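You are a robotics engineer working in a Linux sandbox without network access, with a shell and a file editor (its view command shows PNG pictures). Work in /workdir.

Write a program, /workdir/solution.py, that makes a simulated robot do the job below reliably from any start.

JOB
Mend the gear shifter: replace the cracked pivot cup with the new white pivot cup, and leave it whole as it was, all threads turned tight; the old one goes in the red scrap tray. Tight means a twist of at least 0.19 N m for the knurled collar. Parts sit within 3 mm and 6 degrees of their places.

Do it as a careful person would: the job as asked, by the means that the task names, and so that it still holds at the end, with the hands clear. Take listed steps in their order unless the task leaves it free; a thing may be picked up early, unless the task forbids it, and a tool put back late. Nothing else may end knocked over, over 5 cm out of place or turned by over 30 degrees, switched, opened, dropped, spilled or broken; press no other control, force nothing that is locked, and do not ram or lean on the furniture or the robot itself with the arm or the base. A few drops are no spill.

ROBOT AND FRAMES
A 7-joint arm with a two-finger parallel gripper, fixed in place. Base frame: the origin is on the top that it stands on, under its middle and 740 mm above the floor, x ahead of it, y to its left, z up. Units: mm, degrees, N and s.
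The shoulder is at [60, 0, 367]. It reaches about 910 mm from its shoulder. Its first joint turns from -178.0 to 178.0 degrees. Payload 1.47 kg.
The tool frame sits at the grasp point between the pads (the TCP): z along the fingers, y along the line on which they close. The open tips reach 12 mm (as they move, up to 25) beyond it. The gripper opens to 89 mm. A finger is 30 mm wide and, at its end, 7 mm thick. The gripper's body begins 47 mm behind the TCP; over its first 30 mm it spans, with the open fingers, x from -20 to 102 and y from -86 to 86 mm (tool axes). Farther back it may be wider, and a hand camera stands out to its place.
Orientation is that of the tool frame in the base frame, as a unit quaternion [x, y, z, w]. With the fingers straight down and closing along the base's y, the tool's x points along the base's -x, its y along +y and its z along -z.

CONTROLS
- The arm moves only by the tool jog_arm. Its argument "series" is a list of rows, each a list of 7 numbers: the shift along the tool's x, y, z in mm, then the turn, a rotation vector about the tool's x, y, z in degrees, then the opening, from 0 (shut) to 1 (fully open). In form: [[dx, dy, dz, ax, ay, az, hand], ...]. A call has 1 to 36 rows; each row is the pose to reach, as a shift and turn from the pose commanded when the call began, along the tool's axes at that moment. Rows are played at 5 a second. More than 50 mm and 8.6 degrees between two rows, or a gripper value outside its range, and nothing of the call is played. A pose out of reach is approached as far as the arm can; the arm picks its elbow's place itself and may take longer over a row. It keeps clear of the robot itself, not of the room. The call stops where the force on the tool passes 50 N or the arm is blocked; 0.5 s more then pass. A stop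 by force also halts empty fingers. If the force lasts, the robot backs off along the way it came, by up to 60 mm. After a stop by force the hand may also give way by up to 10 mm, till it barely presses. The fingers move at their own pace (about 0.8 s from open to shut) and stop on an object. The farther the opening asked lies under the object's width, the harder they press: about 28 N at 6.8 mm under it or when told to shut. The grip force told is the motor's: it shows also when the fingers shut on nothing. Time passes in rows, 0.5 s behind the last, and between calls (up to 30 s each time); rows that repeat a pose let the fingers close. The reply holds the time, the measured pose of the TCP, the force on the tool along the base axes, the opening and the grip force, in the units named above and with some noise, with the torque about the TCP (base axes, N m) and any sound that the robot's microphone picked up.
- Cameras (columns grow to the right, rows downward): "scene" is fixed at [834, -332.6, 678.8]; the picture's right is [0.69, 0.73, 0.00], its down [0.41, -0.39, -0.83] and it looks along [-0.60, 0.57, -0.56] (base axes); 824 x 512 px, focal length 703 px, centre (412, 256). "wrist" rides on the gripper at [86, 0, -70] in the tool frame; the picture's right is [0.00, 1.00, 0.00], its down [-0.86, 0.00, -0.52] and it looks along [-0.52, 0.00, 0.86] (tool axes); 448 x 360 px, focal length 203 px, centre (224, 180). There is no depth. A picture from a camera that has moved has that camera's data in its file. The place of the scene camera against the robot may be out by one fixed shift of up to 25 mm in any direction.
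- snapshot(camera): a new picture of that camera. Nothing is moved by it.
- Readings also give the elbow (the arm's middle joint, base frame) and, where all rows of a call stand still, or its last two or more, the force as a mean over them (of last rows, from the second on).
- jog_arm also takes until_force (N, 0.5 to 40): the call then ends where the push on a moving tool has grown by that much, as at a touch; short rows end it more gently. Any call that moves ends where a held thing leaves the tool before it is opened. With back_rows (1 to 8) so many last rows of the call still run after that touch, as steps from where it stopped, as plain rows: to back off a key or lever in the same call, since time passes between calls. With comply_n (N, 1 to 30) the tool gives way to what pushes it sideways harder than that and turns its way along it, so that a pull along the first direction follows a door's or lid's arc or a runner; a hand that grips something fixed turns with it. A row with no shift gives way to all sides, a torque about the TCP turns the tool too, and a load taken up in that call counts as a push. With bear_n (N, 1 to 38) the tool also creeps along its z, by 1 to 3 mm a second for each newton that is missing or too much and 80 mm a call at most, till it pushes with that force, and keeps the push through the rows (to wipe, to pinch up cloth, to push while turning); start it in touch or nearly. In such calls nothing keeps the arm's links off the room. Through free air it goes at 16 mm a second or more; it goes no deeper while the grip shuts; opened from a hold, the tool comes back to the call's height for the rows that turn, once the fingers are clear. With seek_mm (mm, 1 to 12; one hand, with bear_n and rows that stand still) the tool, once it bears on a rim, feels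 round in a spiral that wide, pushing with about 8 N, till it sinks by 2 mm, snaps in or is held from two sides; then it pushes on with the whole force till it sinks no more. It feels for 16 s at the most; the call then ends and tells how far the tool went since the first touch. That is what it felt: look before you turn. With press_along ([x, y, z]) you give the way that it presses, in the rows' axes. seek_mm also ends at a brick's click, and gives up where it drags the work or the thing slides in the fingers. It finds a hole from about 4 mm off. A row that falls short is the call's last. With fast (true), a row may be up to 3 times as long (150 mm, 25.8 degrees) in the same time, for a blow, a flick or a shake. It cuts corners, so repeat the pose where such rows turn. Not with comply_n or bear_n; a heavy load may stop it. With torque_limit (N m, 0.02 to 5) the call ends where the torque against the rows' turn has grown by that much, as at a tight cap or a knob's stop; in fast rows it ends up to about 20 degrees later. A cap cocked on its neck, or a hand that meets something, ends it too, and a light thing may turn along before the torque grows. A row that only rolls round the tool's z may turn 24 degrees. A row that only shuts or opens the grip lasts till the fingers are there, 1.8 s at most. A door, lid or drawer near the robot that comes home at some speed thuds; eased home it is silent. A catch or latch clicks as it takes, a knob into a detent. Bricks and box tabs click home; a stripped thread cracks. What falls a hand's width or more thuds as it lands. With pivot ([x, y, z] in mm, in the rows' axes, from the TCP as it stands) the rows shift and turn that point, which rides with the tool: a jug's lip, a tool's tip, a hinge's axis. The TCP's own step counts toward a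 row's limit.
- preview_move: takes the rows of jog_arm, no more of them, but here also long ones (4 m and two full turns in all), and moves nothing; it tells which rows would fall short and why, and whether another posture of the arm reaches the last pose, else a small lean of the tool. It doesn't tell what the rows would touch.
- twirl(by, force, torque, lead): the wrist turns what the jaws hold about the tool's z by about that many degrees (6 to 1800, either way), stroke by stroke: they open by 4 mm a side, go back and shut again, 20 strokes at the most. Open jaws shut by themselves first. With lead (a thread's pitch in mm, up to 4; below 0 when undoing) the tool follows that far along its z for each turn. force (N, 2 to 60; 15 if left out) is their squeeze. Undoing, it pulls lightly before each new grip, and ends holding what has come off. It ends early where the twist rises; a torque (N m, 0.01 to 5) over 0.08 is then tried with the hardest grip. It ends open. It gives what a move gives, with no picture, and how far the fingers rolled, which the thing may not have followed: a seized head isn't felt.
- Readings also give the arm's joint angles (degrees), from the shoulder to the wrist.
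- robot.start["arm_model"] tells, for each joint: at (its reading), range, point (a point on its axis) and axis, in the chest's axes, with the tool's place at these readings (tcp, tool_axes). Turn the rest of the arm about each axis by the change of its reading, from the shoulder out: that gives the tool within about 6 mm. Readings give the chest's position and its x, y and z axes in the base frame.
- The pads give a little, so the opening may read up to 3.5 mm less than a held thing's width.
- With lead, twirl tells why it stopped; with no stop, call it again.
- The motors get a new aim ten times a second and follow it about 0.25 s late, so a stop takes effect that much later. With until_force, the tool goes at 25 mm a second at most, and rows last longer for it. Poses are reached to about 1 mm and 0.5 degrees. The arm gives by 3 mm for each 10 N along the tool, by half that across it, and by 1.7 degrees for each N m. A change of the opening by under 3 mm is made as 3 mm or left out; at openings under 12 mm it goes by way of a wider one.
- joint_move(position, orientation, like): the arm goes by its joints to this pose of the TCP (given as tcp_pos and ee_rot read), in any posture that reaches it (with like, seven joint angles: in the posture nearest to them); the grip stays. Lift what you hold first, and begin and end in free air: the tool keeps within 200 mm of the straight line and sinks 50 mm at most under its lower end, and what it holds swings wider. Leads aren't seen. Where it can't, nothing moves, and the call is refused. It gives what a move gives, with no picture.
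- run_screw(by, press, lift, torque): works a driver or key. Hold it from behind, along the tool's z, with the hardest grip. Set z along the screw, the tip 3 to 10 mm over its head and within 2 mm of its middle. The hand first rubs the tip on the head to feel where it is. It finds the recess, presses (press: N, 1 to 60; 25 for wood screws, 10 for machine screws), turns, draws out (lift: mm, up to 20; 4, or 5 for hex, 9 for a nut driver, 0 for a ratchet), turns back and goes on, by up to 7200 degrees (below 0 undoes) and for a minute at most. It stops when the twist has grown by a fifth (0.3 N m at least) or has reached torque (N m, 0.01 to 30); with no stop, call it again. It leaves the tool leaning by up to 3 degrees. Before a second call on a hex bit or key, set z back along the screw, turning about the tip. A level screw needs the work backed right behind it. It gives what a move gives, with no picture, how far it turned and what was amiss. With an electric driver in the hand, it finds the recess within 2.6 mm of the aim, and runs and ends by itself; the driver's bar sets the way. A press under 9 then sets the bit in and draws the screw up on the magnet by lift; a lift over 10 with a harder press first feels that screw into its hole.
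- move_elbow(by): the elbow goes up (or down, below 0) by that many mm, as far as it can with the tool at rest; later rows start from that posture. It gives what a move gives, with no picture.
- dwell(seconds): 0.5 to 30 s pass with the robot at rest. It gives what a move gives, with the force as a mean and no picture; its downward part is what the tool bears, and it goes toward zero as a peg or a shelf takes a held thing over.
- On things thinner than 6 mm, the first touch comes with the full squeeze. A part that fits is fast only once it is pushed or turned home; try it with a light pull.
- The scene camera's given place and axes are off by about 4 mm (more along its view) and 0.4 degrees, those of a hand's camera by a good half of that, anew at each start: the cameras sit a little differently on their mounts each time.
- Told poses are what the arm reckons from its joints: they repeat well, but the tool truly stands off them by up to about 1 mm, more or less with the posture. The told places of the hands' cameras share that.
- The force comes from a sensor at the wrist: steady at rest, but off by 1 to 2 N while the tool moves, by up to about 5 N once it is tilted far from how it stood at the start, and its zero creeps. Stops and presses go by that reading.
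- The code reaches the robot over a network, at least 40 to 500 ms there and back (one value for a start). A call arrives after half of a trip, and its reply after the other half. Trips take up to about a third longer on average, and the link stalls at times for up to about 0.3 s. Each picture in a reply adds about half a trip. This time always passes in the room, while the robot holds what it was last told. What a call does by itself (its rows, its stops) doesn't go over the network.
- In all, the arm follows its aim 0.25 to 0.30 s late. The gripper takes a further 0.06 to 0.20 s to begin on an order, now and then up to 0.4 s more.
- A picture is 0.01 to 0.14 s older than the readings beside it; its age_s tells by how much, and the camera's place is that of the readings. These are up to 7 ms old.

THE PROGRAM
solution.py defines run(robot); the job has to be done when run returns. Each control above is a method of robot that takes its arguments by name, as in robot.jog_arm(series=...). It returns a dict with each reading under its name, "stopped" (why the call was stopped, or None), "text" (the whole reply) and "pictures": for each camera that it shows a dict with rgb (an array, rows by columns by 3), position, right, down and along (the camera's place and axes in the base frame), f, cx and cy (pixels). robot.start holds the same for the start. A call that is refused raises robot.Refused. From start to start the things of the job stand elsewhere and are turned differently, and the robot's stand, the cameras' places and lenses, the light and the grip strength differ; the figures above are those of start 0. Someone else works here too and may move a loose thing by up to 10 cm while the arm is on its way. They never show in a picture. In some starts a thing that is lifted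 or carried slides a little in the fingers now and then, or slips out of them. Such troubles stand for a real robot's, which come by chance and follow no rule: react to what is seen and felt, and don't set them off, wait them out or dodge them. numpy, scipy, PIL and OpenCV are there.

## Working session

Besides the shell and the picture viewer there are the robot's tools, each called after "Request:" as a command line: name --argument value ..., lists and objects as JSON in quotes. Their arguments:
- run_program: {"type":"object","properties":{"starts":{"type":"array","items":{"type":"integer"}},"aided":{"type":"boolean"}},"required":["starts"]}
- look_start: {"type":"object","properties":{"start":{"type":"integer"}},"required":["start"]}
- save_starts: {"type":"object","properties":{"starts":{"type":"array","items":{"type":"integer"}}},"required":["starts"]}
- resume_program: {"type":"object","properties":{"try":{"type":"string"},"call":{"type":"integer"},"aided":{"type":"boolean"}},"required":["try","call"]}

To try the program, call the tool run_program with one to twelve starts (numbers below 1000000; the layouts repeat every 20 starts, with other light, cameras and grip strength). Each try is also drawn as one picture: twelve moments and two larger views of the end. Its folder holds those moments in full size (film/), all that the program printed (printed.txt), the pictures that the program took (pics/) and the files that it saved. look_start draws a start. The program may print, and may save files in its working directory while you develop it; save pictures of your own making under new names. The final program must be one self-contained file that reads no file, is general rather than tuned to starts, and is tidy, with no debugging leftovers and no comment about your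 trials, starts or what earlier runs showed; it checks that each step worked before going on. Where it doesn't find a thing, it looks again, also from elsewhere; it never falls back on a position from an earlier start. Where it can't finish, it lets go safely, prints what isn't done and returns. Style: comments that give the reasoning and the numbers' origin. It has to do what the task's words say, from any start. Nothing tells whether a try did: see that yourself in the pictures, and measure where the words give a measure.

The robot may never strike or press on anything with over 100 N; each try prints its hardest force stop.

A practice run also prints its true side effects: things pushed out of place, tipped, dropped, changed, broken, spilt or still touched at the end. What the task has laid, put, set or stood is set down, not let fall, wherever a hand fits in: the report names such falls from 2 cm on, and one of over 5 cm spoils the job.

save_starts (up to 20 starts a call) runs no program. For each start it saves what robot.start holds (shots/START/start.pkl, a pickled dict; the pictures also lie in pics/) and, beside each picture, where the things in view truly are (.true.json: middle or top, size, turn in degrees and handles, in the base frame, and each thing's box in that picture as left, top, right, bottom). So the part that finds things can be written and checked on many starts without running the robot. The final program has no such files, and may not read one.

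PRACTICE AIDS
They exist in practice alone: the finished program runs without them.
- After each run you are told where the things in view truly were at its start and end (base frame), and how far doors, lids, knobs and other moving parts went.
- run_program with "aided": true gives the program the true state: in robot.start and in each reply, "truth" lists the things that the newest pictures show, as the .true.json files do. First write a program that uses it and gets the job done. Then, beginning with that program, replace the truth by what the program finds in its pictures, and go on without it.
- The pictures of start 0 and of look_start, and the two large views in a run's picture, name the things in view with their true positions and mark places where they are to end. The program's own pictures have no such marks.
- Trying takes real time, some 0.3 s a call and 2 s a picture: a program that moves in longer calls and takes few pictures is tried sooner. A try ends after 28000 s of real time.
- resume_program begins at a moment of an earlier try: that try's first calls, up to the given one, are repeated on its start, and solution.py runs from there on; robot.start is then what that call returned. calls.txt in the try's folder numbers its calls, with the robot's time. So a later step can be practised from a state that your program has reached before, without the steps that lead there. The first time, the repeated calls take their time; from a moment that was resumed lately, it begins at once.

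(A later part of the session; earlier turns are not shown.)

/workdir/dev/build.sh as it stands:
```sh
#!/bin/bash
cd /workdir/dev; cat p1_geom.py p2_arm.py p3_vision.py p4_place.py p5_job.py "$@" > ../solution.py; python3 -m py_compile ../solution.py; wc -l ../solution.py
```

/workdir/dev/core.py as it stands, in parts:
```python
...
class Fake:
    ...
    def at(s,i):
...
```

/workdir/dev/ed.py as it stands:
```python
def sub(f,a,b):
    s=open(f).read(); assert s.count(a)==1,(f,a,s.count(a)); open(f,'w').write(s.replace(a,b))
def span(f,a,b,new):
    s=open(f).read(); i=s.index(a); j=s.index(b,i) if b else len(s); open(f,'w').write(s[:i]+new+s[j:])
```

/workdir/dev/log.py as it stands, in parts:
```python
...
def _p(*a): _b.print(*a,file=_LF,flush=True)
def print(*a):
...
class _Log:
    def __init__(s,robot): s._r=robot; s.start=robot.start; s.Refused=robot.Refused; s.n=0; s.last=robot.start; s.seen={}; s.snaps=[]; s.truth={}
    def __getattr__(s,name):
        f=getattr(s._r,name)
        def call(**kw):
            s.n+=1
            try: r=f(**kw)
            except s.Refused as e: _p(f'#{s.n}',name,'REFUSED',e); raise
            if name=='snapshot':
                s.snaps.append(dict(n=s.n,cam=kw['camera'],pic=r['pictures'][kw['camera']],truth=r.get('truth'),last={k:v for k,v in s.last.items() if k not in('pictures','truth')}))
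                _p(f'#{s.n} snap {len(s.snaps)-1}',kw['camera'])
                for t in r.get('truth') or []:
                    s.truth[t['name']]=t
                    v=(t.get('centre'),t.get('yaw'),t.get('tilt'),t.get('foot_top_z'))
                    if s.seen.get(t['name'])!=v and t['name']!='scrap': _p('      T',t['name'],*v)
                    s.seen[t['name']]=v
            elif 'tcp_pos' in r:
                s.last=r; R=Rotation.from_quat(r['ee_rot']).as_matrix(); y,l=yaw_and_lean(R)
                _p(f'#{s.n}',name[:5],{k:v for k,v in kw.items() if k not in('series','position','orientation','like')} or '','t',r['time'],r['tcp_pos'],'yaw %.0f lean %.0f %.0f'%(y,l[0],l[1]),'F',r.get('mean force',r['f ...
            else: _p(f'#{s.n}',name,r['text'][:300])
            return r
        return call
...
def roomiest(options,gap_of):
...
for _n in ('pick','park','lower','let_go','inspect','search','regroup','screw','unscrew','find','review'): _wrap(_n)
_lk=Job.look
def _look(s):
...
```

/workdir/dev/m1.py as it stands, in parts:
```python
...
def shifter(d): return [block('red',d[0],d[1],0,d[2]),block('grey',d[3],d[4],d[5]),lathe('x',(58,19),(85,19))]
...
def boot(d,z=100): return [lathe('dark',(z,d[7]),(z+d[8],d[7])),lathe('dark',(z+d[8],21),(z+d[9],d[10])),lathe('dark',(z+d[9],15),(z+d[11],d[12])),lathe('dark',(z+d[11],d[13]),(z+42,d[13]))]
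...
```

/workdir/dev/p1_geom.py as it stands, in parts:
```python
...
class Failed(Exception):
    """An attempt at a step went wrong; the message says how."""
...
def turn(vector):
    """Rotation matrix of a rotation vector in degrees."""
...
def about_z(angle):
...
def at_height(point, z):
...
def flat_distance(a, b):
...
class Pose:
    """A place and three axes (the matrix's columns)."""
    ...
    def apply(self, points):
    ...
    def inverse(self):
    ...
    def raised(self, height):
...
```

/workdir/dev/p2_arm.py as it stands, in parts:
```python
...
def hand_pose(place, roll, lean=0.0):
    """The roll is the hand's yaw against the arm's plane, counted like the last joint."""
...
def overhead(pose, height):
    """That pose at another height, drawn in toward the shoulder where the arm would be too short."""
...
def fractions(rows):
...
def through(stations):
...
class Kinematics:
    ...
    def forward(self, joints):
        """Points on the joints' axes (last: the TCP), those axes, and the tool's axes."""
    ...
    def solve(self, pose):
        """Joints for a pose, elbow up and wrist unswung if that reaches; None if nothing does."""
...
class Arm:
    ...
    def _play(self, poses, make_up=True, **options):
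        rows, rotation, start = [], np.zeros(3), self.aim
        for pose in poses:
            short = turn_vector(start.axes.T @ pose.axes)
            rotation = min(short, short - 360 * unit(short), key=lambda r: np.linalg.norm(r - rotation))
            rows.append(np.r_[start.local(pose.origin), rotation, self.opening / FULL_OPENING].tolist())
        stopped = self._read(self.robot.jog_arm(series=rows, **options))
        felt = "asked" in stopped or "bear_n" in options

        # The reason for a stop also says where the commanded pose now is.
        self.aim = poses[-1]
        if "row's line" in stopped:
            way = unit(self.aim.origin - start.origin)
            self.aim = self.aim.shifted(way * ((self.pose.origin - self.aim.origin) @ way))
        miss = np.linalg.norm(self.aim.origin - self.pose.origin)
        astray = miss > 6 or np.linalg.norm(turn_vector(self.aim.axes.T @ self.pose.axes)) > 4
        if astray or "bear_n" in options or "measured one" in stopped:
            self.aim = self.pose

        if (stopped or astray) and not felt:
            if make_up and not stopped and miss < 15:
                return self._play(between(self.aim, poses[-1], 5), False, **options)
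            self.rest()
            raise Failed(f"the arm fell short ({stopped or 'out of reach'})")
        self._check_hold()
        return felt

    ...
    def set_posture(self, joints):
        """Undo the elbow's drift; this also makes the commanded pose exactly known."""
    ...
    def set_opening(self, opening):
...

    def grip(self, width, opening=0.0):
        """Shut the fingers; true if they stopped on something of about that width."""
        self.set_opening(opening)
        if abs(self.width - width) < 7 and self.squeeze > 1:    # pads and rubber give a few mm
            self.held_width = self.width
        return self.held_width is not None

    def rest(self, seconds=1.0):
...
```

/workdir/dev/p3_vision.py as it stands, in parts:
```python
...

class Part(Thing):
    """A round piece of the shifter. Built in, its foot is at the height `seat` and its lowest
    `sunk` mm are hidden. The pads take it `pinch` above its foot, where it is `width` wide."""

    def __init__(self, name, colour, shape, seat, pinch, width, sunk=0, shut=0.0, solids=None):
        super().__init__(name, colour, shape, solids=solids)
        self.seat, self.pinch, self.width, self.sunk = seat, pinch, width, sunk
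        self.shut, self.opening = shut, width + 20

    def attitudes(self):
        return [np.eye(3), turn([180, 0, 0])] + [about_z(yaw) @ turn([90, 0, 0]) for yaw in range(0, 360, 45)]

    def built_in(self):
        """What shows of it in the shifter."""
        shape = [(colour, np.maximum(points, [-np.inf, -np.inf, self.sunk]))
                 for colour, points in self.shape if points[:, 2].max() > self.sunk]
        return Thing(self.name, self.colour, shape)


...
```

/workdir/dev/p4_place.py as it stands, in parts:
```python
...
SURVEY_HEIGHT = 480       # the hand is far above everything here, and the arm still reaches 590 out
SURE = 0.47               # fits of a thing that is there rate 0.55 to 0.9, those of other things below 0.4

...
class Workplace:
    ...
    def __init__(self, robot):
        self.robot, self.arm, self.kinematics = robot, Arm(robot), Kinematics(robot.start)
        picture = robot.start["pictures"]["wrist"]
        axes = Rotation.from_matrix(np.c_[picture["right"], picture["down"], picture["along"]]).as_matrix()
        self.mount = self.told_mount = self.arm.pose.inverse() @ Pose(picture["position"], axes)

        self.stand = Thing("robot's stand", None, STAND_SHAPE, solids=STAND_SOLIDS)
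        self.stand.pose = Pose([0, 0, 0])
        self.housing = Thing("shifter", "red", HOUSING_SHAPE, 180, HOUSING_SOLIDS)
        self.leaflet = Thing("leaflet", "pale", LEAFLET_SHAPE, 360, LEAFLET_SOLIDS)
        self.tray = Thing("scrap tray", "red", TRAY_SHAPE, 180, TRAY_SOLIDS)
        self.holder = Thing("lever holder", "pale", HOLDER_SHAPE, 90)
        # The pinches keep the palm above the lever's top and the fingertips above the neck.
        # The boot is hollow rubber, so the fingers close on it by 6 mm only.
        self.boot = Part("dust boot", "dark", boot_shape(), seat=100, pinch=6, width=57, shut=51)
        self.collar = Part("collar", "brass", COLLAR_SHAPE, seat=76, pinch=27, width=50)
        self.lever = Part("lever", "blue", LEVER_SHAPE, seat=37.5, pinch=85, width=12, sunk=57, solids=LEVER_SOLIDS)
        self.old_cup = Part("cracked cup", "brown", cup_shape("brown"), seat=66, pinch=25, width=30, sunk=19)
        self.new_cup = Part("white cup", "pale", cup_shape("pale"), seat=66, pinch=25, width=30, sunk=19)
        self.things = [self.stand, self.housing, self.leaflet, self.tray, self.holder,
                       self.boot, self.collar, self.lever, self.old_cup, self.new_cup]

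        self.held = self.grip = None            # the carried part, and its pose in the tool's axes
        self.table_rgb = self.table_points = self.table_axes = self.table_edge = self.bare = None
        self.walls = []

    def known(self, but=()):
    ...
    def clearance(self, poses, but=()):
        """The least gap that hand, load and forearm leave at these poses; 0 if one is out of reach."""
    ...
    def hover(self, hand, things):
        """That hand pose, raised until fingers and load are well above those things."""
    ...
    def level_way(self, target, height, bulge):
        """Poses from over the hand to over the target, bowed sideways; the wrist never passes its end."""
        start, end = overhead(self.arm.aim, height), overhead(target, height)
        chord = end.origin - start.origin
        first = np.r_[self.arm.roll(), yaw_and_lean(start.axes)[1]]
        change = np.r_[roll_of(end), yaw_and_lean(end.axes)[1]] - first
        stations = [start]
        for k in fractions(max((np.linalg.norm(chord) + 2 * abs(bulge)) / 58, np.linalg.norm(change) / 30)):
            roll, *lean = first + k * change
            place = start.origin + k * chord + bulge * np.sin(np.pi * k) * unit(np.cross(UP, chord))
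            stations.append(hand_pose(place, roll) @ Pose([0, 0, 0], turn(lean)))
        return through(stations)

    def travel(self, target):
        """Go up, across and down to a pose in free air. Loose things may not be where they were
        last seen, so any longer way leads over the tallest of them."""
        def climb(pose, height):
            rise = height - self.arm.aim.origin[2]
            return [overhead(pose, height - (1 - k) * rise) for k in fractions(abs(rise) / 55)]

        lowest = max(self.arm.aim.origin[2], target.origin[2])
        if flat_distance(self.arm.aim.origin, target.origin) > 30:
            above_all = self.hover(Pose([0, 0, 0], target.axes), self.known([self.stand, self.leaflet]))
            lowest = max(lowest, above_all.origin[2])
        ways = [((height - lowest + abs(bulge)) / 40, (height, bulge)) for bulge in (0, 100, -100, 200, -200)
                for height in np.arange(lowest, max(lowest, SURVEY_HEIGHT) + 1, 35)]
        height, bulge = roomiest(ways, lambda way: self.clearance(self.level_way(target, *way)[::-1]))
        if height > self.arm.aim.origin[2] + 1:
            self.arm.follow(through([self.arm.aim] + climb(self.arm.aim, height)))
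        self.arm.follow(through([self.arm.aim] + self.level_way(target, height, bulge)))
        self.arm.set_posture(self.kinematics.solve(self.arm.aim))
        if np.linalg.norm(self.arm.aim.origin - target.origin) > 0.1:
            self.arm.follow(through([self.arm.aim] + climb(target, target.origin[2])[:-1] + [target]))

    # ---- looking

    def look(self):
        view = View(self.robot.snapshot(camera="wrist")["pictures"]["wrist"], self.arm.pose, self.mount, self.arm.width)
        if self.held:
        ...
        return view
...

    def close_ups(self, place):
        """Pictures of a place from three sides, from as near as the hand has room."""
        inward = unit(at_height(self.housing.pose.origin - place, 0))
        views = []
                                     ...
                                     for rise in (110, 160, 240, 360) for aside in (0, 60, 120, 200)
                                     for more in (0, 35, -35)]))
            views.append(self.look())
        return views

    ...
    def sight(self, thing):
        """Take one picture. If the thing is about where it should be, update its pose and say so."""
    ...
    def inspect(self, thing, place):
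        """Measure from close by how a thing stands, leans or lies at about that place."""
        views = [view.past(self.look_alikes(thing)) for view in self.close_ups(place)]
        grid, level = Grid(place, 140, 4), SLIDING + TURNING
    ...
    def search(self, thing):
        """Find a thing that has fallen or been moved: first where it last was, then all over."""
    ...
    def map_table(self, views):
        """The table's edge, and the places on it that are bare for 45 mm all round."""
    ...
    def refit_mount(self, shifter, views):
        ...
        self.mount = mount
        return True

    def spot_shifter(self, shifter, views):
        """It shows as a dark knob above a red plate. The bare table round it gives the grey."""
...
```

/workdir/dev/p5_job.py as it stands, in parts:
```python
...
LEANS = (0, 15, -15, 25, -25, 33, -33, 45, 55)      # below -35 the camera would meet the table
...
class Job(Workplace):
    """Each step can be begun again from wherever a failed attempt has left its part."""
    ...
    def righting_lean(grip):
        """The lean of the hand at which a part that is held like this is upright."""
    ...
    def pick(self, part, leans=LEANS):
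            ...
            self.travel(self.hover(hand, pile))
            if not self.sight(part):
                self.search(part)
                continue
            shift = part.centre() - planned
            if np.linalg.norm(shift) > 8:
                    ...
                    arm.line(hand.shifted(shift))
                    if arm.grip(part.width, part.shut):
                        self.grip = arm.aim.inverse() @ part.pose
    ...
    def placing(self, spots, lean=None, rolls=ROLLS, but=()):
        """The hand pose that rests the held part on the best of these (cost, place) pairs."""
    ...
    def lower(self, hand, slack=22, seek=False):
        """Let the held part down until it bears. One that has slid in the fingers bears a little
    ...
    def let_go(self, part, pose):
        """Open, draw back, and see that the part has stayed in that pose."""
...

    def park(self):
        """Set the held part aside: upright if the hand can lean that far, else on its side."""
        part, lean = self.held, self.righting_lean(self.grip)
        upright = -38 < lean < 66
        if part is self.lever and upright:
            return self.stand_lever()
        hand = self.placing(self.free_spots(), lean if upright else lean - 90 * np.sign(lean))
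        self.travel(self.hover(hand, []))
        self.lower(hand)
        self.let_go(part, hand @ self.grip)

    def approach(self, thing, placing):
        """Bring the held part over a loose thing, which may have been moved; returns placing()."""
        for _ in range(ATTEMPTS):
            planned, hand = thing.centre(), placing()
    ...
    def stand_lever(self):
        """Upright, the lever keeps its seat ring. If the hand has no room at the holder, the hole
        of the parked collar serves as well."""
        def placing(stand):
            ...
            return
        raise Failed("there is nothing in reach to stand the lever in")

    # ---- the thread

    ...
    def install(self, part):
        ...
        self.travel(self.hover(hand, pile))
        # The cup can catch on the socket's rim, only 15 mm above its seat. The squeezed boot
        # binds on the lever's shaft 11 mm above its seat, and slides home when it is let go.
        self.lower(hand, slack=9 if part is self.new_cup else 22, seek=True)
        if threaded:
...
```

```bash
cd /workdir && for d in runs/00[2-7]*; do echo $d $(ls $d); grep -n -i "boot\|grip" $d/solution.py | cut -c1-160 | head -8; done; for f in runs/00[2-8]*/printed.txt runs/00[2-8]*/log.txt; do [ -f $f ] && echo $f && grep -o " w [0-9.]* [0-9.]*" $f | awk '$2<58 && $2>33 && $3>1 && ($2>50.6||$2<49.2)' | tr '\n' ' ' | cut -c1-400; echo; done; cat runs/013_start70/calls.txt | sed -n 38,46p; ls runs/013_start70/film
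```

```text
runs/002_start0 calls.txt film film.png pics printed.txt snap001.pkl snap002.pkl snap003.pkl snap004.pkl snap005.pkl snap006.pkl snap007.pkl snap008.pkl snap009.pkl snap010.pkl snap011.pkl snap012.pkl snap013.pkl snap014.pkl snap015.pkl snap016.pkl snap017.pkl solution.py
8:        s.robot=robot; s.n=0; s.take(robot.start); s.hand=s.width/89 if robot.start['grip_force']<1 else 0
10:        s.r=r; s.p=np.array(r['tcp_pos'],float); s.R=Rot.from_quat(r['ee_rot']).as_matrix(); s.width=r['grip_width']; s.f=np.array(r['force'])
11:        if tag: print(tag,'t',r['time'],'p',r['tcp_pos'],'z',s.R[:,2].round(3),'yaw',round(np.degrees(np.arctan2(-s.R[1,0],-s.R[0,0])),1),'F',r['force'],'T',
24:    def grip(s,mm,n=1):
26:        return s.take(s.robot.jog_arm(series=[[0,0,0,0,0,0,s.hand]]*n),'grip')
46:    a.grip(50,2); a.snap(); a.snap('scene')
51:    a.grip(80); a.go([540,60,100]); a.snap(); a.go([540,60,220])
runs/003_start0 calls.txt film film.png pics printed.txt snap001.pkl snap002.pkl snap003.pkl snap004.pkl snap005.pkl snap006.pkl snap007.pkl snap008.pkl solution.py
3:STD=('time','tcp_pos','ee_rot','force','wrist_torque','grip_width','grip_force','joint angles','elbow','chest position','chest axes',"joints allow a turn abou
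9:        s.robot=robot; s.n=0; s.seen={}; s.take(robot.start); s.hand=s.width/89 if robot.start['grip_force']<1 else 0
11:        s.r=r; s.p=np.array(r['tcp_pos'],float); s.R=Rot.from_quat(r['ee_rot']).as_matrix(); s.width=r['grip_width']; s.f=np.array(r['force'])
12:        if tag: print(tag,'t',r['time'],'p',r['tcp_pos'],'z',s.R[:,2].round(3),'yaw',round(np.degrees(np.arctan2(-s.R[1,0],-s.R[0,0])),1),'F',r['force'],'T',
25:    def grip(s,mm,n=1):
27:        return s.take(s.robot.jog_arm(series=[[0,0,0,0,0,0,s.hand]]*n),'grip')
41:    a.grip(58)
42:    a.grip(44,2); a.snap()
runs/004_start0 calls.txt film film.png pics printed.txt snap001.pkl snap002.pkl snap003.pkl snap004.pkl snap005.pkl snap006.pkl snap007.pkl snap008.pkl snap009.pkl snap010.pkl snap011.pkl snap012.pkl snap013.pkl snap014.pkl snap015.pkl snap016.pkl solution.py
3:STD=('time','tcp_pos','ee_rot','force','wrist_torque','grip_width','grip_force','joint angles','elbow','chest position','chest axes',"joints allow a turn abou
9:        s.robot=robot; s.n=0; s.seen={}; s.take(robot.start); s.hand=s.width/89 if robot.start['grip_force']<1 else 0
11:        s.r=r; s.p=np.array(r['tcp_pos'],float); s.R=Rot.from_quat(r['ee_rot']).as_matrix(); s.width=r['grip_width']; s.f=np.array(r['force'])
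12:        if tag: print(tag,'t',r['time'],'p',r['tcp_pos'],'z',s.R[:,2].round(3),'yaw',round(np.degrees(np.arctan2(-s.R[1,0],-s.R[0,0])),1),'F',r['force'],'T',
25:    def grip(s,mm,n=1):
27:        return s.take(s.robot.jog_arm(series=[[0,0,0,0,0,0,s.hand]]*n),'grip')
46:    a.grip(80); a.go([420,230,110]); a.snap(); a.go([420,230,220])
53:    a.grip(30)
runs/005_start0 calls.txt film film.png pics printed.txt snap001.pkl snap002.pkl snap003.pkl snap004.pkl snap005.pkl snap006.pkl snap007.pkl snap008.pkl snap009.pkl snap010.pkl snap011.pkl snap012.pkl snap013.pkl snap014.pkl snap015.pkl snap016.pkl snap017.pkl solution.py
3:STD=('time','tcp_pos','ee_rot','force','wrist_torque','grip_width','grip_force','joint angles','elbow','chest position','chest axes',"joints allow a turn abou
9:        s.robot=robot; s.n=0; s.seen={}; s.take(robot.start); s.hand=s.width/89 if robot.start['grip_force']<1 else 0
11:        s.r=r; s.p=np.array(r['tcp_pos'],float); s.R=Rot.from_quat(r['ee_rot']).as_matrix(); s.width=r['grip_width']; s.f=np.array(r['force'])
12:        if tag: print(tag,'t',r['time'],'p',r['tcp_pos'],'z',s.R[:,2].round(3),'yaw',round(np.degrees(np.arctan2(-s.R[1,0],-s.R[0,0])),1),'F',r['force'],'T',
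25:    def grip(s,mm,n=1):
27:        return s.take(s.robot.jog_arm(series=[[0,0,0,0,0,0,s.hand]]*n),'grip')
52:    a.grip(40); a.snap()
54:    a.go([380,90,200]); a.grip(45); a.go([380,90,140]); a.snap()
runs/006_start0 calls.txt film film.png pics printed.txt snap001.pkl snap002.pkl snap003.pkl snap004.pkl snap005.pkl snap006.pkl snap007.pkl snap008.pkl snap009.pkl snap010.pkl snap011.pkl snap012.pkl snap013.pkl snap014.pkl solution.py
3:STD=('time','tcp_pos','ee_rot','force','wrist_torque','grip_width','grip_force','joint angles','elbow','chest position','chest axes',"joints allow a turn abou
9:        s.robot=robot; s.n=0; s.seen={}; s.take(robot.start); s.hand=s.width/89 if robot.start['grip_force']<1 else 0
11:        s.r=r; s.p=np.array(r['tcp_pos'],float); s.R=Rot.from_quat(r['ee_rot']).as_matrix(); s.width=r['grip_width']; s.f=np.array(r['force'])
12:        if tag: print(tag,'t',r['time'],'p',r['tcp_pos'],'z',s.R[:,2].round(3),'yaw',round(np.degrees(np.arctan2(-s.R[1,0],-s.R[0,0])),1),'F',r['force'],'T',
25:    def grip(s,mm,n=1):
27:        return s.take(s.robot.jog_arm(series=[[0,0,0,0,0,0,s.hand]]*n),'grip')
42:        a.go([590,230,40]); a.grip(w); a.go([590,230,5],step=1.5,until_force=3)
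43:    a.go([590,230,80]); a.grip(50)
runs/007_start0 calls.txt film film.png pics printed.txt snap001.pkl snap002.pkl snap003.pkl snap004.pkl snap005.pkl snap006.pkl snap007.pkl snap008.pkl snap009.pkl snap010.pkl snap011.pkl snap012.pkl solution.py
3:STD=('time','tcp_pos','ee_rot','force','wrist_torque','grip_width','grip_force','joint angles','elbow','chest position','chest axes',"joints allow a turn abou
9:        s.robot=robot; s.n=0; s.seen={}; s.take(robot.start); s.hand=s.width/89 if robot.start['grip_force']<1 else 0
11:        s.r=r; s.p=np.array(r['tcp_pos'],float); s.R=Rot.from_quat(r['ee_rot']).as_matrix(); s.width=r['grip_width']; s.f=np.array(r['force'])
12:        if tag: print(tag,'t',r['time'],'p',r['tcp_pos'],'z',s.R[:,2].round(3),'yaw',round(np.degrees(np.arctan2(-s.R[1,0],-s.R[0,0])),1),'F',r['force'],'T',
25:    def grip(s,mm,n=1):
27:        return s.take(s.robot.jog_arm(series=[[0,0,0,0,0,0,s.hand]]*n),'grip')
45:    a.go([*c[:2],85]); a.go([*c[:2],47]); a.grip(0,2); a.snap()
runs/002_start0/printed.txt
 w 56.8 26.6  w 56.8 27.5  w 56.8 27.4  w 56.8 26.6  w 56.8 27.2  w 56.8 27.7  w 56.8 27.3  w 56.8 26.6  w 56.8 27.6  w 56.8 27.5  w 56.8 27.6  w 56.8 27.5 

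runs/003_start0/printed.txt

runs/004_start0/printed.txt

runs/005_start0/printed.txt

runs/006_start0/printed.txt

runs/007_start0/printed.txt

runs/008_start14/printed.txt

runs/008_start15/printed.txt

runs/008_start4/printed.txt
 w 56.8 28.0  w 56.8 28.1  w 56.8 27.8  w 56.8 27.8  w 56.8 27.5  w 56.8 27.7  w 56.8 27.8  w 56.8 27.7  w 48.3 23.6  w 48.3 23.6  w 48.3 24.0  w 48.3 23.7  w 48.3 23.4  w 48.3 23.3  w 48.3 23.6  w 48.3 23.5  w 48.3 23.9  w 48.3 24.4  w 48.3 23.2  w 48.3 24.6  w 48.3 23.3  w 48.3 24.3  w 48.3 24.1  w 48.3 23.2  w 48.3 23.5  w 48.3 24.0  w 48.3 23.8 


38 64.0 s jog_arm
39 64.8 s jog_arm
40 66.7 s jog_arm
41 71.1 s jog_arm
42 72.5 s jog_arm
43 75.7 s jog_arm
44 77.3 s dwell
45 78.7 s jog_arm
46 79.5 s jog_arm
00_0s.png
01_28s.png
02_53s.png
03_71s.png
04_96s.png
05_123s.png
06_161s.png
07_208s.png
08_265s.png
09_315s.png
10_394s.png
11_476s.png
```

```bash
cd /workdir && grep -n -A400 " w 48.3" runs/008_start4/printed.txt | cut -c1-210 | tail -48; grep -B3 -A3 "48.8 19.9" runs/012_start48/log.txt | cut -c1-200
```

```text
403:#324 jog_a {'until_force': 4} t 494.6 [170.2, -380.4, 26.6] yaw 106.3 lean -0.0 0.2 F [0.0, -0.5, 0.3] Tz 0.02 w 48.3 23.3 q [-73, 29, -1, 142, 2, 9, -2] stopped in row 11: the force on the tool changed by 
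404-#325 snap 77 wrist
405-      T rubber dust boot [170.0, -380.0, 21.0] -64.0 0 [0.0, 42.0]
406:#326 jog_a  t 496.1 [170.2, -380.3, 26.6] yaw 106.3 lean -0.0 0.2 F [0.03, -0.4, 0.26] Tz 0.01 w 48.3 23.6 q [-73, 29, -1, 142, 2, 9, -2]
407-choose [ 170. -380.   26.] (35.0, np.float64(41.666041528872896), 0, 0)
408:#327 jog_a  t 497.9 [170.1, -379.4, 117.0] yaw 106.3 lean -0.0 0.2 F [-0.5, -0.4, -0.5] Tz 0.01 w 48.3 23.5 q [-71, 11, -2, 145, 1, 24, -1]
409:#328 jog_a  t 498.9 [170.2, -379.8, 116.8] yaw 106.3 lean -0.0 0.2 F [-0.22, -0.33, -0.45] Tz 0.0 w 48.3 23.9 q [-71, 11, -2, 145, 1, 24, -1]
410-ik [-74.  11.   0. 145.   0.  24.   0.]
411:#329 joint  t 499.9 [170.2, -379.8, 116.8] yaw 106.3 lean -0.0 0.2 F [-0.3, -0.4, -0.5] Tz 0.01 w 48.3 24.4 q [-71, 11, -2, 145, 1, 24, -1]
412-#330 snap 78 wrist
413-      T rubber dust boot [170.0, -380.0, 111.0] -64.0 0 [90.0, 132.0]
414:#331 jog_a  t 501.4 [170.1, -380.0, 77.1] yaw 106.3 lean -0.0 0.2 F [0.0, -0.7, -0.3] Tz 0.0 w 48.3 23.2 q [-74, 19, 0, 144, 0, 17, 0]
415-#332 snap 79 wrist
416-      T rubber dust boot [170.0, -380.0, 72.0] -64.0 0 [51.0, 93.0]
417:#333 jog_a {'until_force': 4} t 505.2 [169.8, -380.1, 26.6] yaw 106.3 lean -0.0 0.2 F [-0.2, 0.0, 0.5] Tz 0.0 w 48.3 24.6 q [-74, 29, 0, 142, 0, 9, 0] stopped in row 11: the force on the tool changed by as 
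418-#334 snap 80 wrist
419-      T rubber dust boot [170.0, -380.0, 21.0] -64.0 0 [0.0, 42.0]
420:#335 jog_a  t 506.8 [169.8, -380.1, 26.6] yaw 106.3 lean -0.0 0.2 F [-0.23, 0.06, 0.22] Tz 0.01 w 48.3 23.3 q [-74, 29, 0, 142, 0, 9, 0]
421-choose [ 170. -380.   26.] (35.0, np.float64(41.666041528872896), 0, 0)
422:#336 jog_a  t 508.5 [169.6, -379.3, 116.6] yaw 106.3 lean -0.0 0.2 F [0.0, -0.3, -0.3] Tz 0.0 w 48.3 24.3 q [-73, 11, -1, 145, 0, 24, 0]
423:#337 jog_a  t 509.5 [170.0, -379.6, 116.5] yaw 106.3 lean -0.0 0.2 F [-0.02, -0.07, -0.41] Tz 0.01 w 48.3 24.1 q [-73, 11, -1, 145, 0, 24, 0]
424-ik [-74.  11.   0. 145.   0.  24.   0.]
425:#338 joint  t 510.5 [170.0, -379.6, 116.6] yaw 106.3 lean -0.0 0.2 F [0.1, 0.0, -0.3] Tz 0.01 w 48.3 23.2 q [-73, 11, -1, 145, 0, 24, 0]
426-#339 snap 81 wrist
427-      T rubber dust boot [170.0, -379.0, 111.0] -64.0 0 [90.0, 132.0]
428:#340 jog_a  t 512.0 [170.0, -379.5, 77.5] yaw 106.3 lean -0.0 0.2 F [0.2, 0.1, -0.5] Tz 0.01 w 48.3 23.5 q [-73, 19, -1, 144, 1, 17, -1]
429-#341 snap 82 wrist
430-      T rubber dust boot [170.0, -379.0, 72.0] -64.0 0 [51.0, 93.0]
431:#342 jog_a {'until_force': 4} t 515.4 [169.9, -379.8, 26.6] yaw 106.3 lean -0.0 0.2 F [0.3, -0.3, 0.1] Tz 0.01 w 48.3 24.0 q [-73, 29, -1, 142, 2, 9, -2]
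432-#343 snap 83 wrist
433-      T rubber dust boot [170.0, -380.0, 21.0] -64.0 0 [0.0, 42.0]
434:#344 jog_a  t 516.9 [169.8, -379.7, 26.6] yaw 106.3 lean -0.0 0.2 F [-0.05, -0.14, -0.25] Tz 0.01 w 48.3 23.8 q [-73, 29, -1, 142, 2, 9, -2]
435-cpu 8 snaps 84
436-                                                                                                                                                                                                              
437-Traceback (most recent call last):
438-  File "<frozen runpy>", line 203, in _run_module_as_main
439-  File "<frozen runpy>", line 88, in _run_code
442-  File "solution.py", line 488, in run
443-    try: _run(L)
444-         ~~~~^^^
445-  File "solution.py", line 453, in run
446-    pick('rubber dust boot',26,57,42); arm.to_height(100); snap()
447-    ~~~~^^^^^^^^^^^^^^^^^^^^^^^^^^^^^
448-  File "solution.py", line 414, in pick
449-    raise Failed(name)
450-<run_path>.Failed: rubber dust boot
#318 snap 39 wrist
   FIT dust boot 1 views [147.4, -373.7, 0.0] tilt 0.0 yaw 39 q 0.73
#319 jog_a  t 742.9 [147.5, -374.0, 26.2] yaw 118 lean 0 0 F [0.36, 0.3, -0.62] Tz -0.02 w 77.2 0.2 q [-76, 28, 0, 144, 2, 8, -17]
#320 jog_a  t 744.7 [147.4, -374.1, 26.8] yaw 118 lean 0 -0 F [0.39, 0.42, 0.61] Tz -0.02 w 48.8 19.9 q [-76, 28, 0, 144, 2, 8, -17]
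#321 jog_a  t 746.5 [147.4, -373.9, 25.7] yaw 118 lean -0 -0 F [0.56, -0.13, -0.47] Tz 0.0 w 76.3 0.1 q [-76, 28, -1, 144, 2, 8, -16]
#322 jog_a  t 748.0 [147.4, -374.1, 92.8] yaw 118 lean 0 0 F [0.8, -0.4, -0.6] Tz 0.0 w 76.3 0.1 q [-74, 14, -2, 147, 2, 19, -16]
#323 jog_a  t 749.4 [147.3, -373.8, 92.6] yaw 118 lean -0 -0 F [0.64, -0.35, -0.52] Tz 0.0 w 76.3 0.0 q [-74, 14, -2, 147, 2, 19, -16]
```

```bash
cd /workdir/dev && cat v.py core.py; grep -n "snap\|FIT" ../runs/013_start62/log.txt | sed -n '/snap 34 /,/snap 56 /p' | cut -c1-110 | tr '\n' ';'; python3 v.py n4 k0.8 013_start62:34..41 013_start62:48..51
```

```text
from u import *
import sys
ims=[]; n=4; k=1
for a in sys.argv[1:]:
    if a[0]=='n': n=int(a[1:]); continue
    if a[0]=='k': k=float(a[1:]); continue
    run,ids=a.split(':'); D=snaps(run)['snaps']
    for i in ids.split(','):
        for j in (range(int(i.split('..')[0]),int(i.split('..')[1])+1) if '..' in i else [int(i)]):
            im=D[j]['pic']['rgb']; kk=k*448/im.shape[1]; im=cv2.resize(im,None,fx=kk,fy=kk,interpolation=cv2.INTER_AREA if kk<1 else cv2.INTER_CUBIC)
            cv2.putText(im,str(j),(3,14),0,0.5,(0,255,0)); ims.append(im)
tile(ims,n)
import os; os.environ['OPENBLAS_NUM_THREADS']='1'
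for f in ('p1_geom','p2_arm','p3_vision','p4_place','p5_job'): exec(compile(open(f'/workdir/dev/{f}.py').read(),f,'exec'))
from u import *
from layouts import layout
import time,sys
np.set_printoptions(suppress=True,linewidth=170,precision=2)
def tpose(t): return Pose([*t['centre'][:2],t.get('foot_top_z',[0])[0]],about_z(t['yaw']))
def ps(p): return 'None' if p is None else '%s tilt %.1f yaw %.0f'%(p.origin.round(1).tolist(),angle_between(p.axis,UP),bearing(p.axis if abs(p.axis[2])<.9999 else p.axes[:,0]))
def draw(v,*tp,k=1,crop=None):
    im=cv2.resize(v.raw,None,fx=k,fy=k,interpolation=cv2.INTER_CUBIC)
    for t,p in tp:
        if p is not None:
            for a in v.project(p.apply(v.outline(t,p)[0]))*k: cv2.circle(im,tuple(int(x) for x in a),0 if k<4 else 1,(0,255,0),-1)
    return cut(v,im,crop,k) if crop is not None else im
def cut(v,im,c,k,h=150):
    u=v.project(c)*k; return cv2.getRectSubPix(im,(2*h,2*h),(float(u[0]),float(u[1])))
def cmap(v,c,k=1,crop=None):
    im=cv2.resize((v.colours[c]*255*(.3+.7*v.free)).astype(np.uint8),None,fx=k,fy=k); return cut(v,im,crop,k) if crop is not None else im
class Fake:
    def __init__(s,run):
        d=snaps(run); s.start=d['start']; s.D=d['snaps']; s.job=Job(s)
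    def snapshot(s,camera): return {'pictures':{camera:s.D[s.i]['pic']}}
    def at(s,i):
        s.i=i; j=s.job; sn=s.D[i]; st=sn['state']; P=lambda p: p and Pose(*p)
        j.arm._read(sn['last']); j.arm.aim=j.arm.pose; j.arm.opening=j.arm.width; j.mount=P(st['mount']); j.table_rgb=st['rgb']; j.grip=P(st['grip']); j.held=None
        for t in j.things:
            t.pose=P(st['poses'].get(t.name))
            if t.name==st['held']: j.held=t
        return j
    def view(s,i):
        v=s.at(i).look(); v.raw=s.D[i]['pic']['rgb']; return v
383:#271 snap 34 wrist;388:#274 snap 35 wrist;393:#277 snap 36 wrist;394:   FIT dust boot 3 views [470.7, 136.7, 7.5] tilt 90.0 yaw 89 q 0.49;405:#283 snap 37 wrist;406:   FIT dust boot 1 views [469.0, 148.7, 7.5] tilt 90.0 yaw 105 q 0.28;414:#287 snap 38 wrist;419:#290 snap 39 wrist;424:#293 snap 40 wrist;425:   FIT dust boot 3 views [467.2, 160.8, 18.7] tilt 0.0 yaw 0 q 0.54;434:#298 snap 41 wrist;435:   FIT dust boot 1 views [468.7, 160.6, 19.7] tilt 0.0 yaw -1 q 0.68;438:#301 snap 42 wrist;439:   FIT dust boot 1 views [468.2, 160.4, 19.7] tilt 0.0 yaw -1 q 0.49;462:#317 snap 43 wrist;464:#319 snap 44 wrist;466:#321 snap 45 wrist;468:#323 snap 46 wrist;470:#325 snap 47 wrist;472:#327 snap 48 wrist;473:   FIT scrap tray 6 views [60.9, 309.5, 0.0] tilt 0.0 yaw -0 q 0.75;474:   FIT lever holder 6 views [649.7, 60.1, 0.0] tilt 0.0 yaw 89 q 0.80;475:   FIT cracked cup 6 views [57.8, 314.1, 4.0] tilt 0.0 yaw 82 q 0.64;488:#335 snap 49 wrist;489:   FIT dust boot 1 views [368.3, 205.3, 0.0] tilt 0.0 yaw -34 q 0.44;497:#339 snap 50 wrist;502:#342 snap 51 wrist;507:#345 snap 52 wrist;508:   FIT dust boot 3 views [374.9, 207.5, 36.1] tilt 180.0 yaw 0 q 0.49;518:#350 snap 53 wrist;519:   FIT dust boot 1 views [380.0, 212.7, 36.8] tilt 180.0 yaw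 19 q 0.40;527:#354 snap 54 wrist;532:#357 snap 55 wrist;537:#360 snap 56 wrist;
```

View /workdir/dev/a.png

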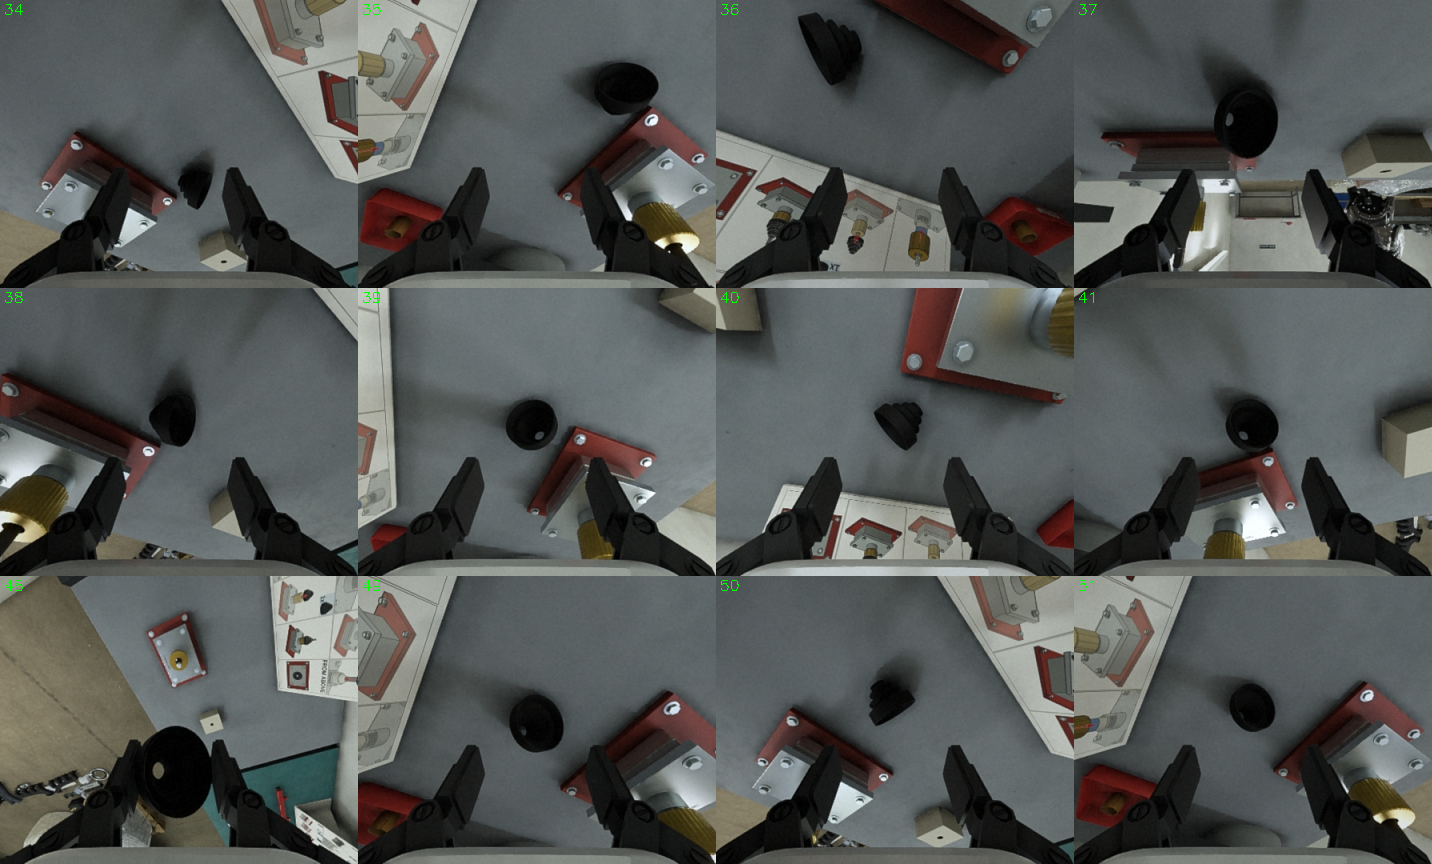

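```bash
cd /workdir/dev && cat > e3.py <<'EOF'
from ed import *
f='p2_arm.py'
sub(f,'''        if (stopped or astray) and not felt:
            if make_up''','''        if "left the tool" in stopped and self.held_width is None:
            stopped = ""                                # a soft part gave way as the fingers shut
        if (stopped or astray) and not felt:
            if make_up''')
sub(f,'''    def grip(self, width, opening=0.0):
        """Shut the fingers; true if they stopped on something of about that width."""
        self.set_opening(opening)
''','''    def grip(self, width):
        """Shut the fingers; true if they stopped on something of about that width."""
        self.set_opening(0.0)
''')
f='p3_vision.py'
span(f,'class Part(Thing):','    def built_in','''class Part(Thing):
    """A round piece of the shifter. Built in, its foot is at the height `seat` and its lowest
    `sunk` mm are hidden. The pads take it `pinch` above its foot, where it is `width` wide.
    Fallen over, it rests at one of its `tilts`."""

    def __init__(self, name, colour, shape, seat, pinch, width, sunk=0, tilts=(90,), solids=None):
        super().__init__(name, colour, shape, solids=solids)
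        self.seat, self.pinch, self.width, self.sunk, self.tilts = seat, pinch, width, sunk, tilts
        self.opening = width + 21

    def attitudes(self):
        lying = [about_z(yaw) @ turn([tilt, 0, 0]) for tilt in self.tilts for yaw in range(0, 360, 45)]
        return [np.eye(3), turn([180, 0, 0])] + lying

''')
f='p4_place.py'
sub(f,'''        # The boot is hollow rubber, so the fingers close on it by 6 mm only.
''','''        # The boot is 57 mm wide, but hollow rubber: off the collar, it gives by 9 mm in the grip.
''')
sub(f,'pinch=6, width=57, shut=51)','pinch=6, width=53, tilts=(90, 123))')
span(f,'    def travel(','    # ---- looking','''    def kept_low(self, way):
        """The same way as low as there is room, so that a load that slips has little height to fall."""
        heights = []
        for pose in way:
            spare = pose.apply(self.grip.apply(self.held.points))[:, 2].min() - CARRY_HEIGHT
            drop = 0
            while drop < spare and self.clearance([pose.raised(-drop - 10)]) > 26:
                drop = min(drop + 10, spare)
            heights.append(pose.origin[2] - drop)
        heights = ndimage.maximum_filter1d(heights, 3)      # clear between the poses as well
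        return [Pose(at_height(pose.origin, z), pose.axes) for pose, z in zip(way, heights)]

    def travel(self, target):
        """Go up, across and down to a pose in free air. Loose things may not be where they were
        last seen, so on any longer way the empty hand keeps above the tallest of them."""
        def climb(pose, first, last):
            return [overhead(pose, first + k * (last - first)) for k in fractions(abs(last - first) / 55)[:-1]]

        start = self.arm.aim
        lowest = max(start.origin[2], target.origin[2])
        if flat_distance(start.origin, target.origin) > 30:
            above_all = self.hover(Pose([0, 0, 0], target.axes), self.known([self.stand, self.leaflet]))
            lowest = max(lowest, above_all.origin[2])
        ways = [((height - lowest + abs(bulge)) / 40, (height, bulge)) for bulge in (0, 100, -100, 200, -200)
                for height in np.arange(lowest, max(lowest, SURVEY_HEIGHT) + 1, 35)]
        way = self.level_way(target, *roomiest(ways, lambda way: self.clearance(self.level_way(target, *way)[::-1])))
        if self.held:
            way = self.kept_low(way)
        self.arm.follow(through([start] + climb(start, start.origin[2], way[0].origin[2]) + way[:1] + way))
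        self.arm.set_posture(self.kinematics.solve(way[-1]))
        if np.linalg.norm(way[-1].origin - target.origin) > 0.1:
            self.arm.follow(through([self.arm.aim] + climb(target, way[-1].origin[2], target.origin[2]) + [target]))

''')
sub(f,'''        return through(stations)
''','''        return [start] + through(stations)
''')
sub(f,'''SURE = 0.47 ''','''CARRY_HEIGHT = 55         # of a load's foot; loose things stand 42 mm high at most
SURE = 0.47 ''')
sub(f,'''    def close_ups(self, place):
        """Pictures of a place from three sides, from as near as the hand has room."""
''','''    def look_at_rest(self, colour):
        """A picture, taken once nothing of that colour rolls about any more."""
        view = self.look()
        for _ in range(10):
            self.arm.rest(3)
            before, view = view, self.look()
            change = cv2.blur((view.colours[colour] - before.colours[colour]) * view.free, (3, 3))
            if np.abs(change).max() < 0.6:
                break
        return view

    def close_ups(self, place, colour):
        """Pictures of a place from three sides, from as near as the hand has room."""
''')
sub(f,'''                                     for more in (0, 35, -35)]))
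            views.append(self.look())
''','''                                     for more in (0, 35, -35)]))
            views.append(self.look() if views else self.look_at_rest(colour))
''')
sub(f,'self.close_ups(place)]','self.close_ups(place, thing.colour)]')

f='p5_job.py'
sub(f,'arm.grip(part.width, part.shut)','arm.grip(part.width)')
sub(f,'''        if not self.sight(part):
            self.search(part)

    def free_spots''','''        if pose.axis[2] < 0.99 or not self.sight(part):     # a tilted part settles in another one
            self.search(part)

    def free_spots''')
span(f,'    def park(','    def approach(','''    def park(self):
        """Set the held part aside, as nearly upright as the hand can lean. From up to 45 degrees a
        squat part then tips onto its foot; one that was upside down gets as far as its side."""
        part, lean = self.held, self.righting_lean(self.grip)
        if part is self.lever:
            if self.stand_lever():
                return
            lean -= 90 * np.sign(lean)
        hand = self.placing(self.free_spots(), np.clip(lean, min(LEANS), max(LEANS)))
        self.travel(self.hover(hand, []))
        self.lower(hand)
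        self.let_go(part, hand @ self.grip)

''')
sub(f,'''        of the parked collar serves as well."""''','''        of the parked collar serves as well. False if it has room at neither."""''')
sub(f,'''            return
        raise Failed("there is nothing in reach to stand the lever in")
''','''            return True
        return False
''')
sub(f,'''        # The cup can catch on the socket's rim, only 15 mm above its seat. The squeezed boot
        # binds on the lever's shaft 11 mm above its seat, and slides home when it is let go.
''','''        # The cup can catch on the socket's rim, only 15 mm above its seat. The squeezed boot bears
        # on the collar, 12 mm above its seat; let go, it springs round and slides home.
''')

f='log.py'
sub(f,'''            s.n+=1
            try: r=f(**kw)
''','''            s.n+=1
            try: r=s.inject(f,kw) if name=='jog_arm' else f(**kw)
''')
sub(f,'''    def __getattr__(s,name):''','''    due=None
    def inject(s,f,kw):
        j=_J[0]
        if not (j.held and j.arm.held_width) or s.due is None or 'bear_n' in kw: return f(**kw)
        rows=[list(r) for r in kw['series']]
        if s.due>=len(rows): s.due-=len(rows); return f(**kw)
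        k=s.due; s.due=None; rows=(rows+rows[-1:]*3)[:k+3]; rows=[list(r) for r in rows]
        for r in rows[k:]: r[6]=min((j.arm.width+22)/89,1)
        f(series=rows); s.n+=1; r=dict(f(series=[[0,0,0,0,0,0,0]])); r['stopped']='the held thing left the tool; the commanded pose is now the measured one'
        _p('>>> INJECT',j.held.name,'foot %.0f'%(Pose(r['tcp_pos'],j.arm.aim.axes)@j.grip).apply(j.held.points)[:,2].min(),r['tcp_pos']); return r
    def __getattr__(s,name):''')
sub(f,'''_lk=Job.look''','''_J=[None]; _DROP={}
_ini=Job.__init__
def _init(s,r): _J[0]=s; _ini(s,r); s.rng=np.random.default_rng(int(r.start['pictures']['wrist']['rgb'].sum())); s.dropped=set()
Job.__init__=_init
_ps_=Job.persist
def _persist(s,step,*a):
    s.robot.due=None
    if a and s.rng.random()<_DROP.get(a[0].name,0): s.robot.due=int(s.rng.integers(10,38))
    return _ps_(s,step,*a)
Job.persist=_persist
_lk=Job.look''')
EOF
python3 e3.py; echo "_DROP.update({'dust boot':.5,'collar':.5,'lever':.3,'cracked cup':.6,'white cup':.8})" > drop.py; sed -i 's/^def ps(p)/def angle_between(a,b): return float(np.degrees(np.arccos(np.clip(a@b,-1,1))))\ndef ps(p)/' core.py; ./build.sh log.py drop.py
cat > t5.py <<'EOF'
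from core import *
F=Fake('013_start60'); j=F.at(13)
j.map_table([F.view(i) for i in range(3,9)]); j=F.at(13)
hand=hand_pose(at_height(j.housing.pose.origin,126),0); j.grip=hand.inverse()@j.boot.pose; j.held=j.boot; j.arm.aim=hand.raised(91)
def follow(ps_,**k):
    print([p.origin.round().tolist() for p in ps_]); j.arm.aim=ps_[-1]
j.arm.follow=follow; j.arm.set_posture=lambda q: print(q)
t=time.time(); h=j.placing(j.free_spots(),0); j.travel(j.hover(h,[])); print(time.time()-t)
j.travel(hand.raised(91)); print(time.time()-t)
j.held=None; j.travel(j.hover(h,[]))
EOF
python3 t5.py
```

```text
1540 ../solution.py
[[379.0, 90.0, 222.0], [379.0, 90.0, 222.0], [402.0, 77.0, 222.0], [426.0, 65.0, 222.0], [449.0, 52.0, 212.0], [457.0, 48.0, 189.0], [464.0, 44.0, 165.0], [472.0, 39.0, 142.0], [484.0, 33.0, 132.0], [495.0, 27.0, 122.0], [519.0, 14.0, 112.0], [530.0, 8.0, 96.0], [542.0, 2.0, 81.0], [565.0, -11.0, 81.0]]
[ -1.23  31.     0.   120.24   0.    28.76   0.02]
[[565.0, -11.0, 86.0]]
0.6254234313964844
[[565.0, -11.0, 81.0], [565.0, -11.0, 81.0], [542.0, 2.0, 81.0], [530.0, 8.0, 96.0], [519.0, 14.0, 112.0], [495.0, 27.0, 122.0], [484.0, 33.0, 132.0], [472.0, 39.0, 142.0], [464.0, 44.0, 165.0], [457.0, 48.0, 189.0], [449.0, 52.0, 212.0], [426.0, 65.0, 222.0], [402.0, 77.0, 222.0], [379.0, 90.0, 222.0]]
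[ 15.76 -17.43   0.   153.6    0.    43.83   0.04]
[[379.0, 90.0, 217.0]]
1.4435088634490967
[[379.0, 90.0, 217.0], [379.0, 90.0, 217.0], [402.0, 77.0, 217.0], [426.0, 65.0, 217.0], [449.0, 52.0, 217.0], [472.0, 39.0, 217.0], [495.0, 27.0, 217.0], [519.0, 14.0, 217.0], [542.0, 2.0, 217.0], [565.0, -11.0, 217.0]]
[ -1.23  14.42   0.   118.    -0.    47.58   0.03]
[[565.0, -11.0, 195.0], [565.0, -11.0, 173.0], [565.0, -11.0, 152.0], [565.0, -11.0, 130.0], [565.0, -11.0, 108.0], [565.0, -11.0, 86.0]]
```

```bash
cd /workdir/dev && sed -i 's/\[pose.raised(-drop - 10)\]) > 26/[pose.raised(-drop - 10)]) > 30/' p4_place.py && cat > t6.py <<'EOF'
from core import *
import re
F=Fake('013_start60'); K=F.job.kinematics; out=[]
for f in sorted(glob.glob('/workdir/runs/01[23]*/log.txt')):
    q=None; step=0
    for l in open(f):
        if l.startswith('>>> Done'): step+=1
        m=re.search(r' t (\S+) (\[.*?\]) .* w (\S+) (\S+) q (\[.*?\])',l)
        if not m: continue
        q1=np.array(eval(m[5]),float); t1=float(m[1])
        if ' joint ' in l:
            P=np.array([K.forward(q+k*(q1-q))[0][-1] for k in np.linspace(0,1,11)]); P-=np.linspace(P[0],P[-1],11)
            out.append((round(np.linalg.norm(P[:,:2],axis=1).max()),round(P[:,2].min()),round(P[:,2].max()),f[-15:-8],step,'held' if float(m[4])>1 else '',m[2],round(t1-t,1),np.abs(q1-q).max()))
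        q=q1; t=t1
out.sort(reverse=True); print(len(out)); [print(o) for o in out[:12]]; print(); [print(o) for o in [o for o in out if o[5]][:25]]
EOF
python3 t6.py
```

```text
587
(151, 0, 288, 'start70', 1, '', '[591.4, -252.6, 480.2]', 3.7, np.float64(150.0))
(150, 0, 288, 'start70', 1, '', '[590.9, -252.8, 480.3]', 3.7, np.float64(150.0))
(144, 0, 281, 'start70', 1, '', '[591.8, -252.8, 479.6]', 3.8, np.float64(150.0))
(56, 0, 295, 'start44', 5, '', '[207.6, -513.8, 178.3]', 3.4, np.float64(121.0))
(38, -141, 0, 'start65', 0, '', '[463.1, -3.8, 480.3]', 3.6, np.float64(123.0))
(30, 0, 30, 'start70', 1, '', '[293.8, -155.0, 479.3]', 2.3, np.float64(76.0))
(30, 0, 30, 'start70', 1, '', '[292.9, -155.1, 479.9]', 2.3, np.float64(76.0))
(23, 0, 100, 'start48', 5, 'held', '[-10.3, -380.0, 206.0]', 3.0, np.float64(89.0))
(21, 0, 43, 'start25', 0, '', '[452.3, -97.4, 480.0]', 2.3, np.float64(78.0))
(19, 0, 38, 'start44', 0, '', '[-11.8, -393.6, 480.3]', 2.5, np.float64(76.0))
(16, 0, 34, 'start62', 0, '', '[457.0, 49.4, 479.8]', 2.4, np.float64(72.0))
(16, 0, 31, 'start63', 0, '', '[443.1, -42.2, 479.2]', 2.2, np.float64(69.0))

(23, 0, 100, 'start48', 5, 'held', '[-10.3, -380.0, 206.0]', 3.0, np.float64(89.0))
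(3, 0, 17, 'start63', 4, 'held', '[230.4, 281.1, 237.1]', 1.8, np.float64(49.0))
(3, 0, 13, 'start65', 2, 'held', '[289.1, 310.3, 272.2]', 2.0, np.float64(50.0))
(3, 0, 5, 'start62', 8, 'held', '[380.1, 40.3, 479.3]', 1.7, np.float64(34.0))
(3, -7, 0, 'start63', 2, 'held', '[472.5, -462.0, 273.1]', 1.4, np.float64(27.0))
(3, -8, 0, 'start23', 2, 'held', '[472.3, -462.3, 272.9]', 1.4, np.float64(28.0))
(2, 0, 17, 'start55', 2, 'held', '[55.0, 349.9, 273.1]', 1.9, np.float64(49.0))
(2, 0, 12, 'start32', 4, 'held', '[12.2, 275.1, 205.5]', 1.8, np.float64(44.0))
(2, 0, 10, 'start57', 5, 'held', '[426.0, 16.2, 279.0]', 2.1, np.float64(61.0))
(2, 0, 3, 'start62', 8, 'held', '[377.4, 209.3, 480.1]', 1.6, np.float64(29.0))
(2, -7, 0, 'start31', 2, 'held', '[454.1, -460.6, 273.5]', 1.4, np.float64(27.0))
(1, 0, 8, 'start32', 7, 'held', '[329.9, -9.9, 272.4]', 1.5, np.float64(33.0))
(1, 0, 7, 'start29', 7, 'held', '[329.7, 40.6, 272.8]', 1.5, np.float64(33.0))
(1, 0, 6, 'start76', 7, 'held', '[-9.7, -379.7, 273.1]', 1.5, np.float64(39.0))
(1, 0, 6, 'start76', 2, 'held', '[147.6, -313.0, 272.8]', 1.4, np.float64(31.0))
(1, 0, 5, 'start73', 7, 'held', '[380.2, 40.1, 272.9]', 1.4, np.float64(30.0))
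(1, 0, 5, 'start73', 2, 'held', '[356.5, 190.0, 273.0]', 1.4, np.float64(34.0))
(1, 0, 4, 'start73', 4, 'held', '[60.7, 310.8, 202.5]', 1.3, np.float64(29.0))
(1, 0, 4, 'start60', 2, 'held', '[365.1, 229.3, 272.9]', 1.6, np.float64(31.0))
(1, 0, 4, 'start29', 4, 'held', '[9.3, 308.9, 205.6]', 1.5, np.float64(30.0))
(1, 0, 4, 'start22', 4, 'held', '[63.8, 308.8, 206.2]', 2.1, np.float64(28.0))
(1, 0, 3, 'start67', 2, 'held', '[429.7, -70.1, 272.8]', 1.3, np.float64(26.0))
(1, 0, 3, 'start62', 4, 'held', '[62.5, 307.8, 202.4]', 1.6, np.float64(28.0))
(1, 0, 2, 'start79', 4, 'held', '[62.7, 358.8, 202.6]', 1.6, np.float64(30.0))
(1, 0, 2, 'start61', 4, 'held', '[13.9, 359.9, 202.4]', 1.4, np.float64(29.0))
```

```bash
cd /workdir/dev && ./build.sh log.py drop.py
```

```text
1540 ../solution.py
```

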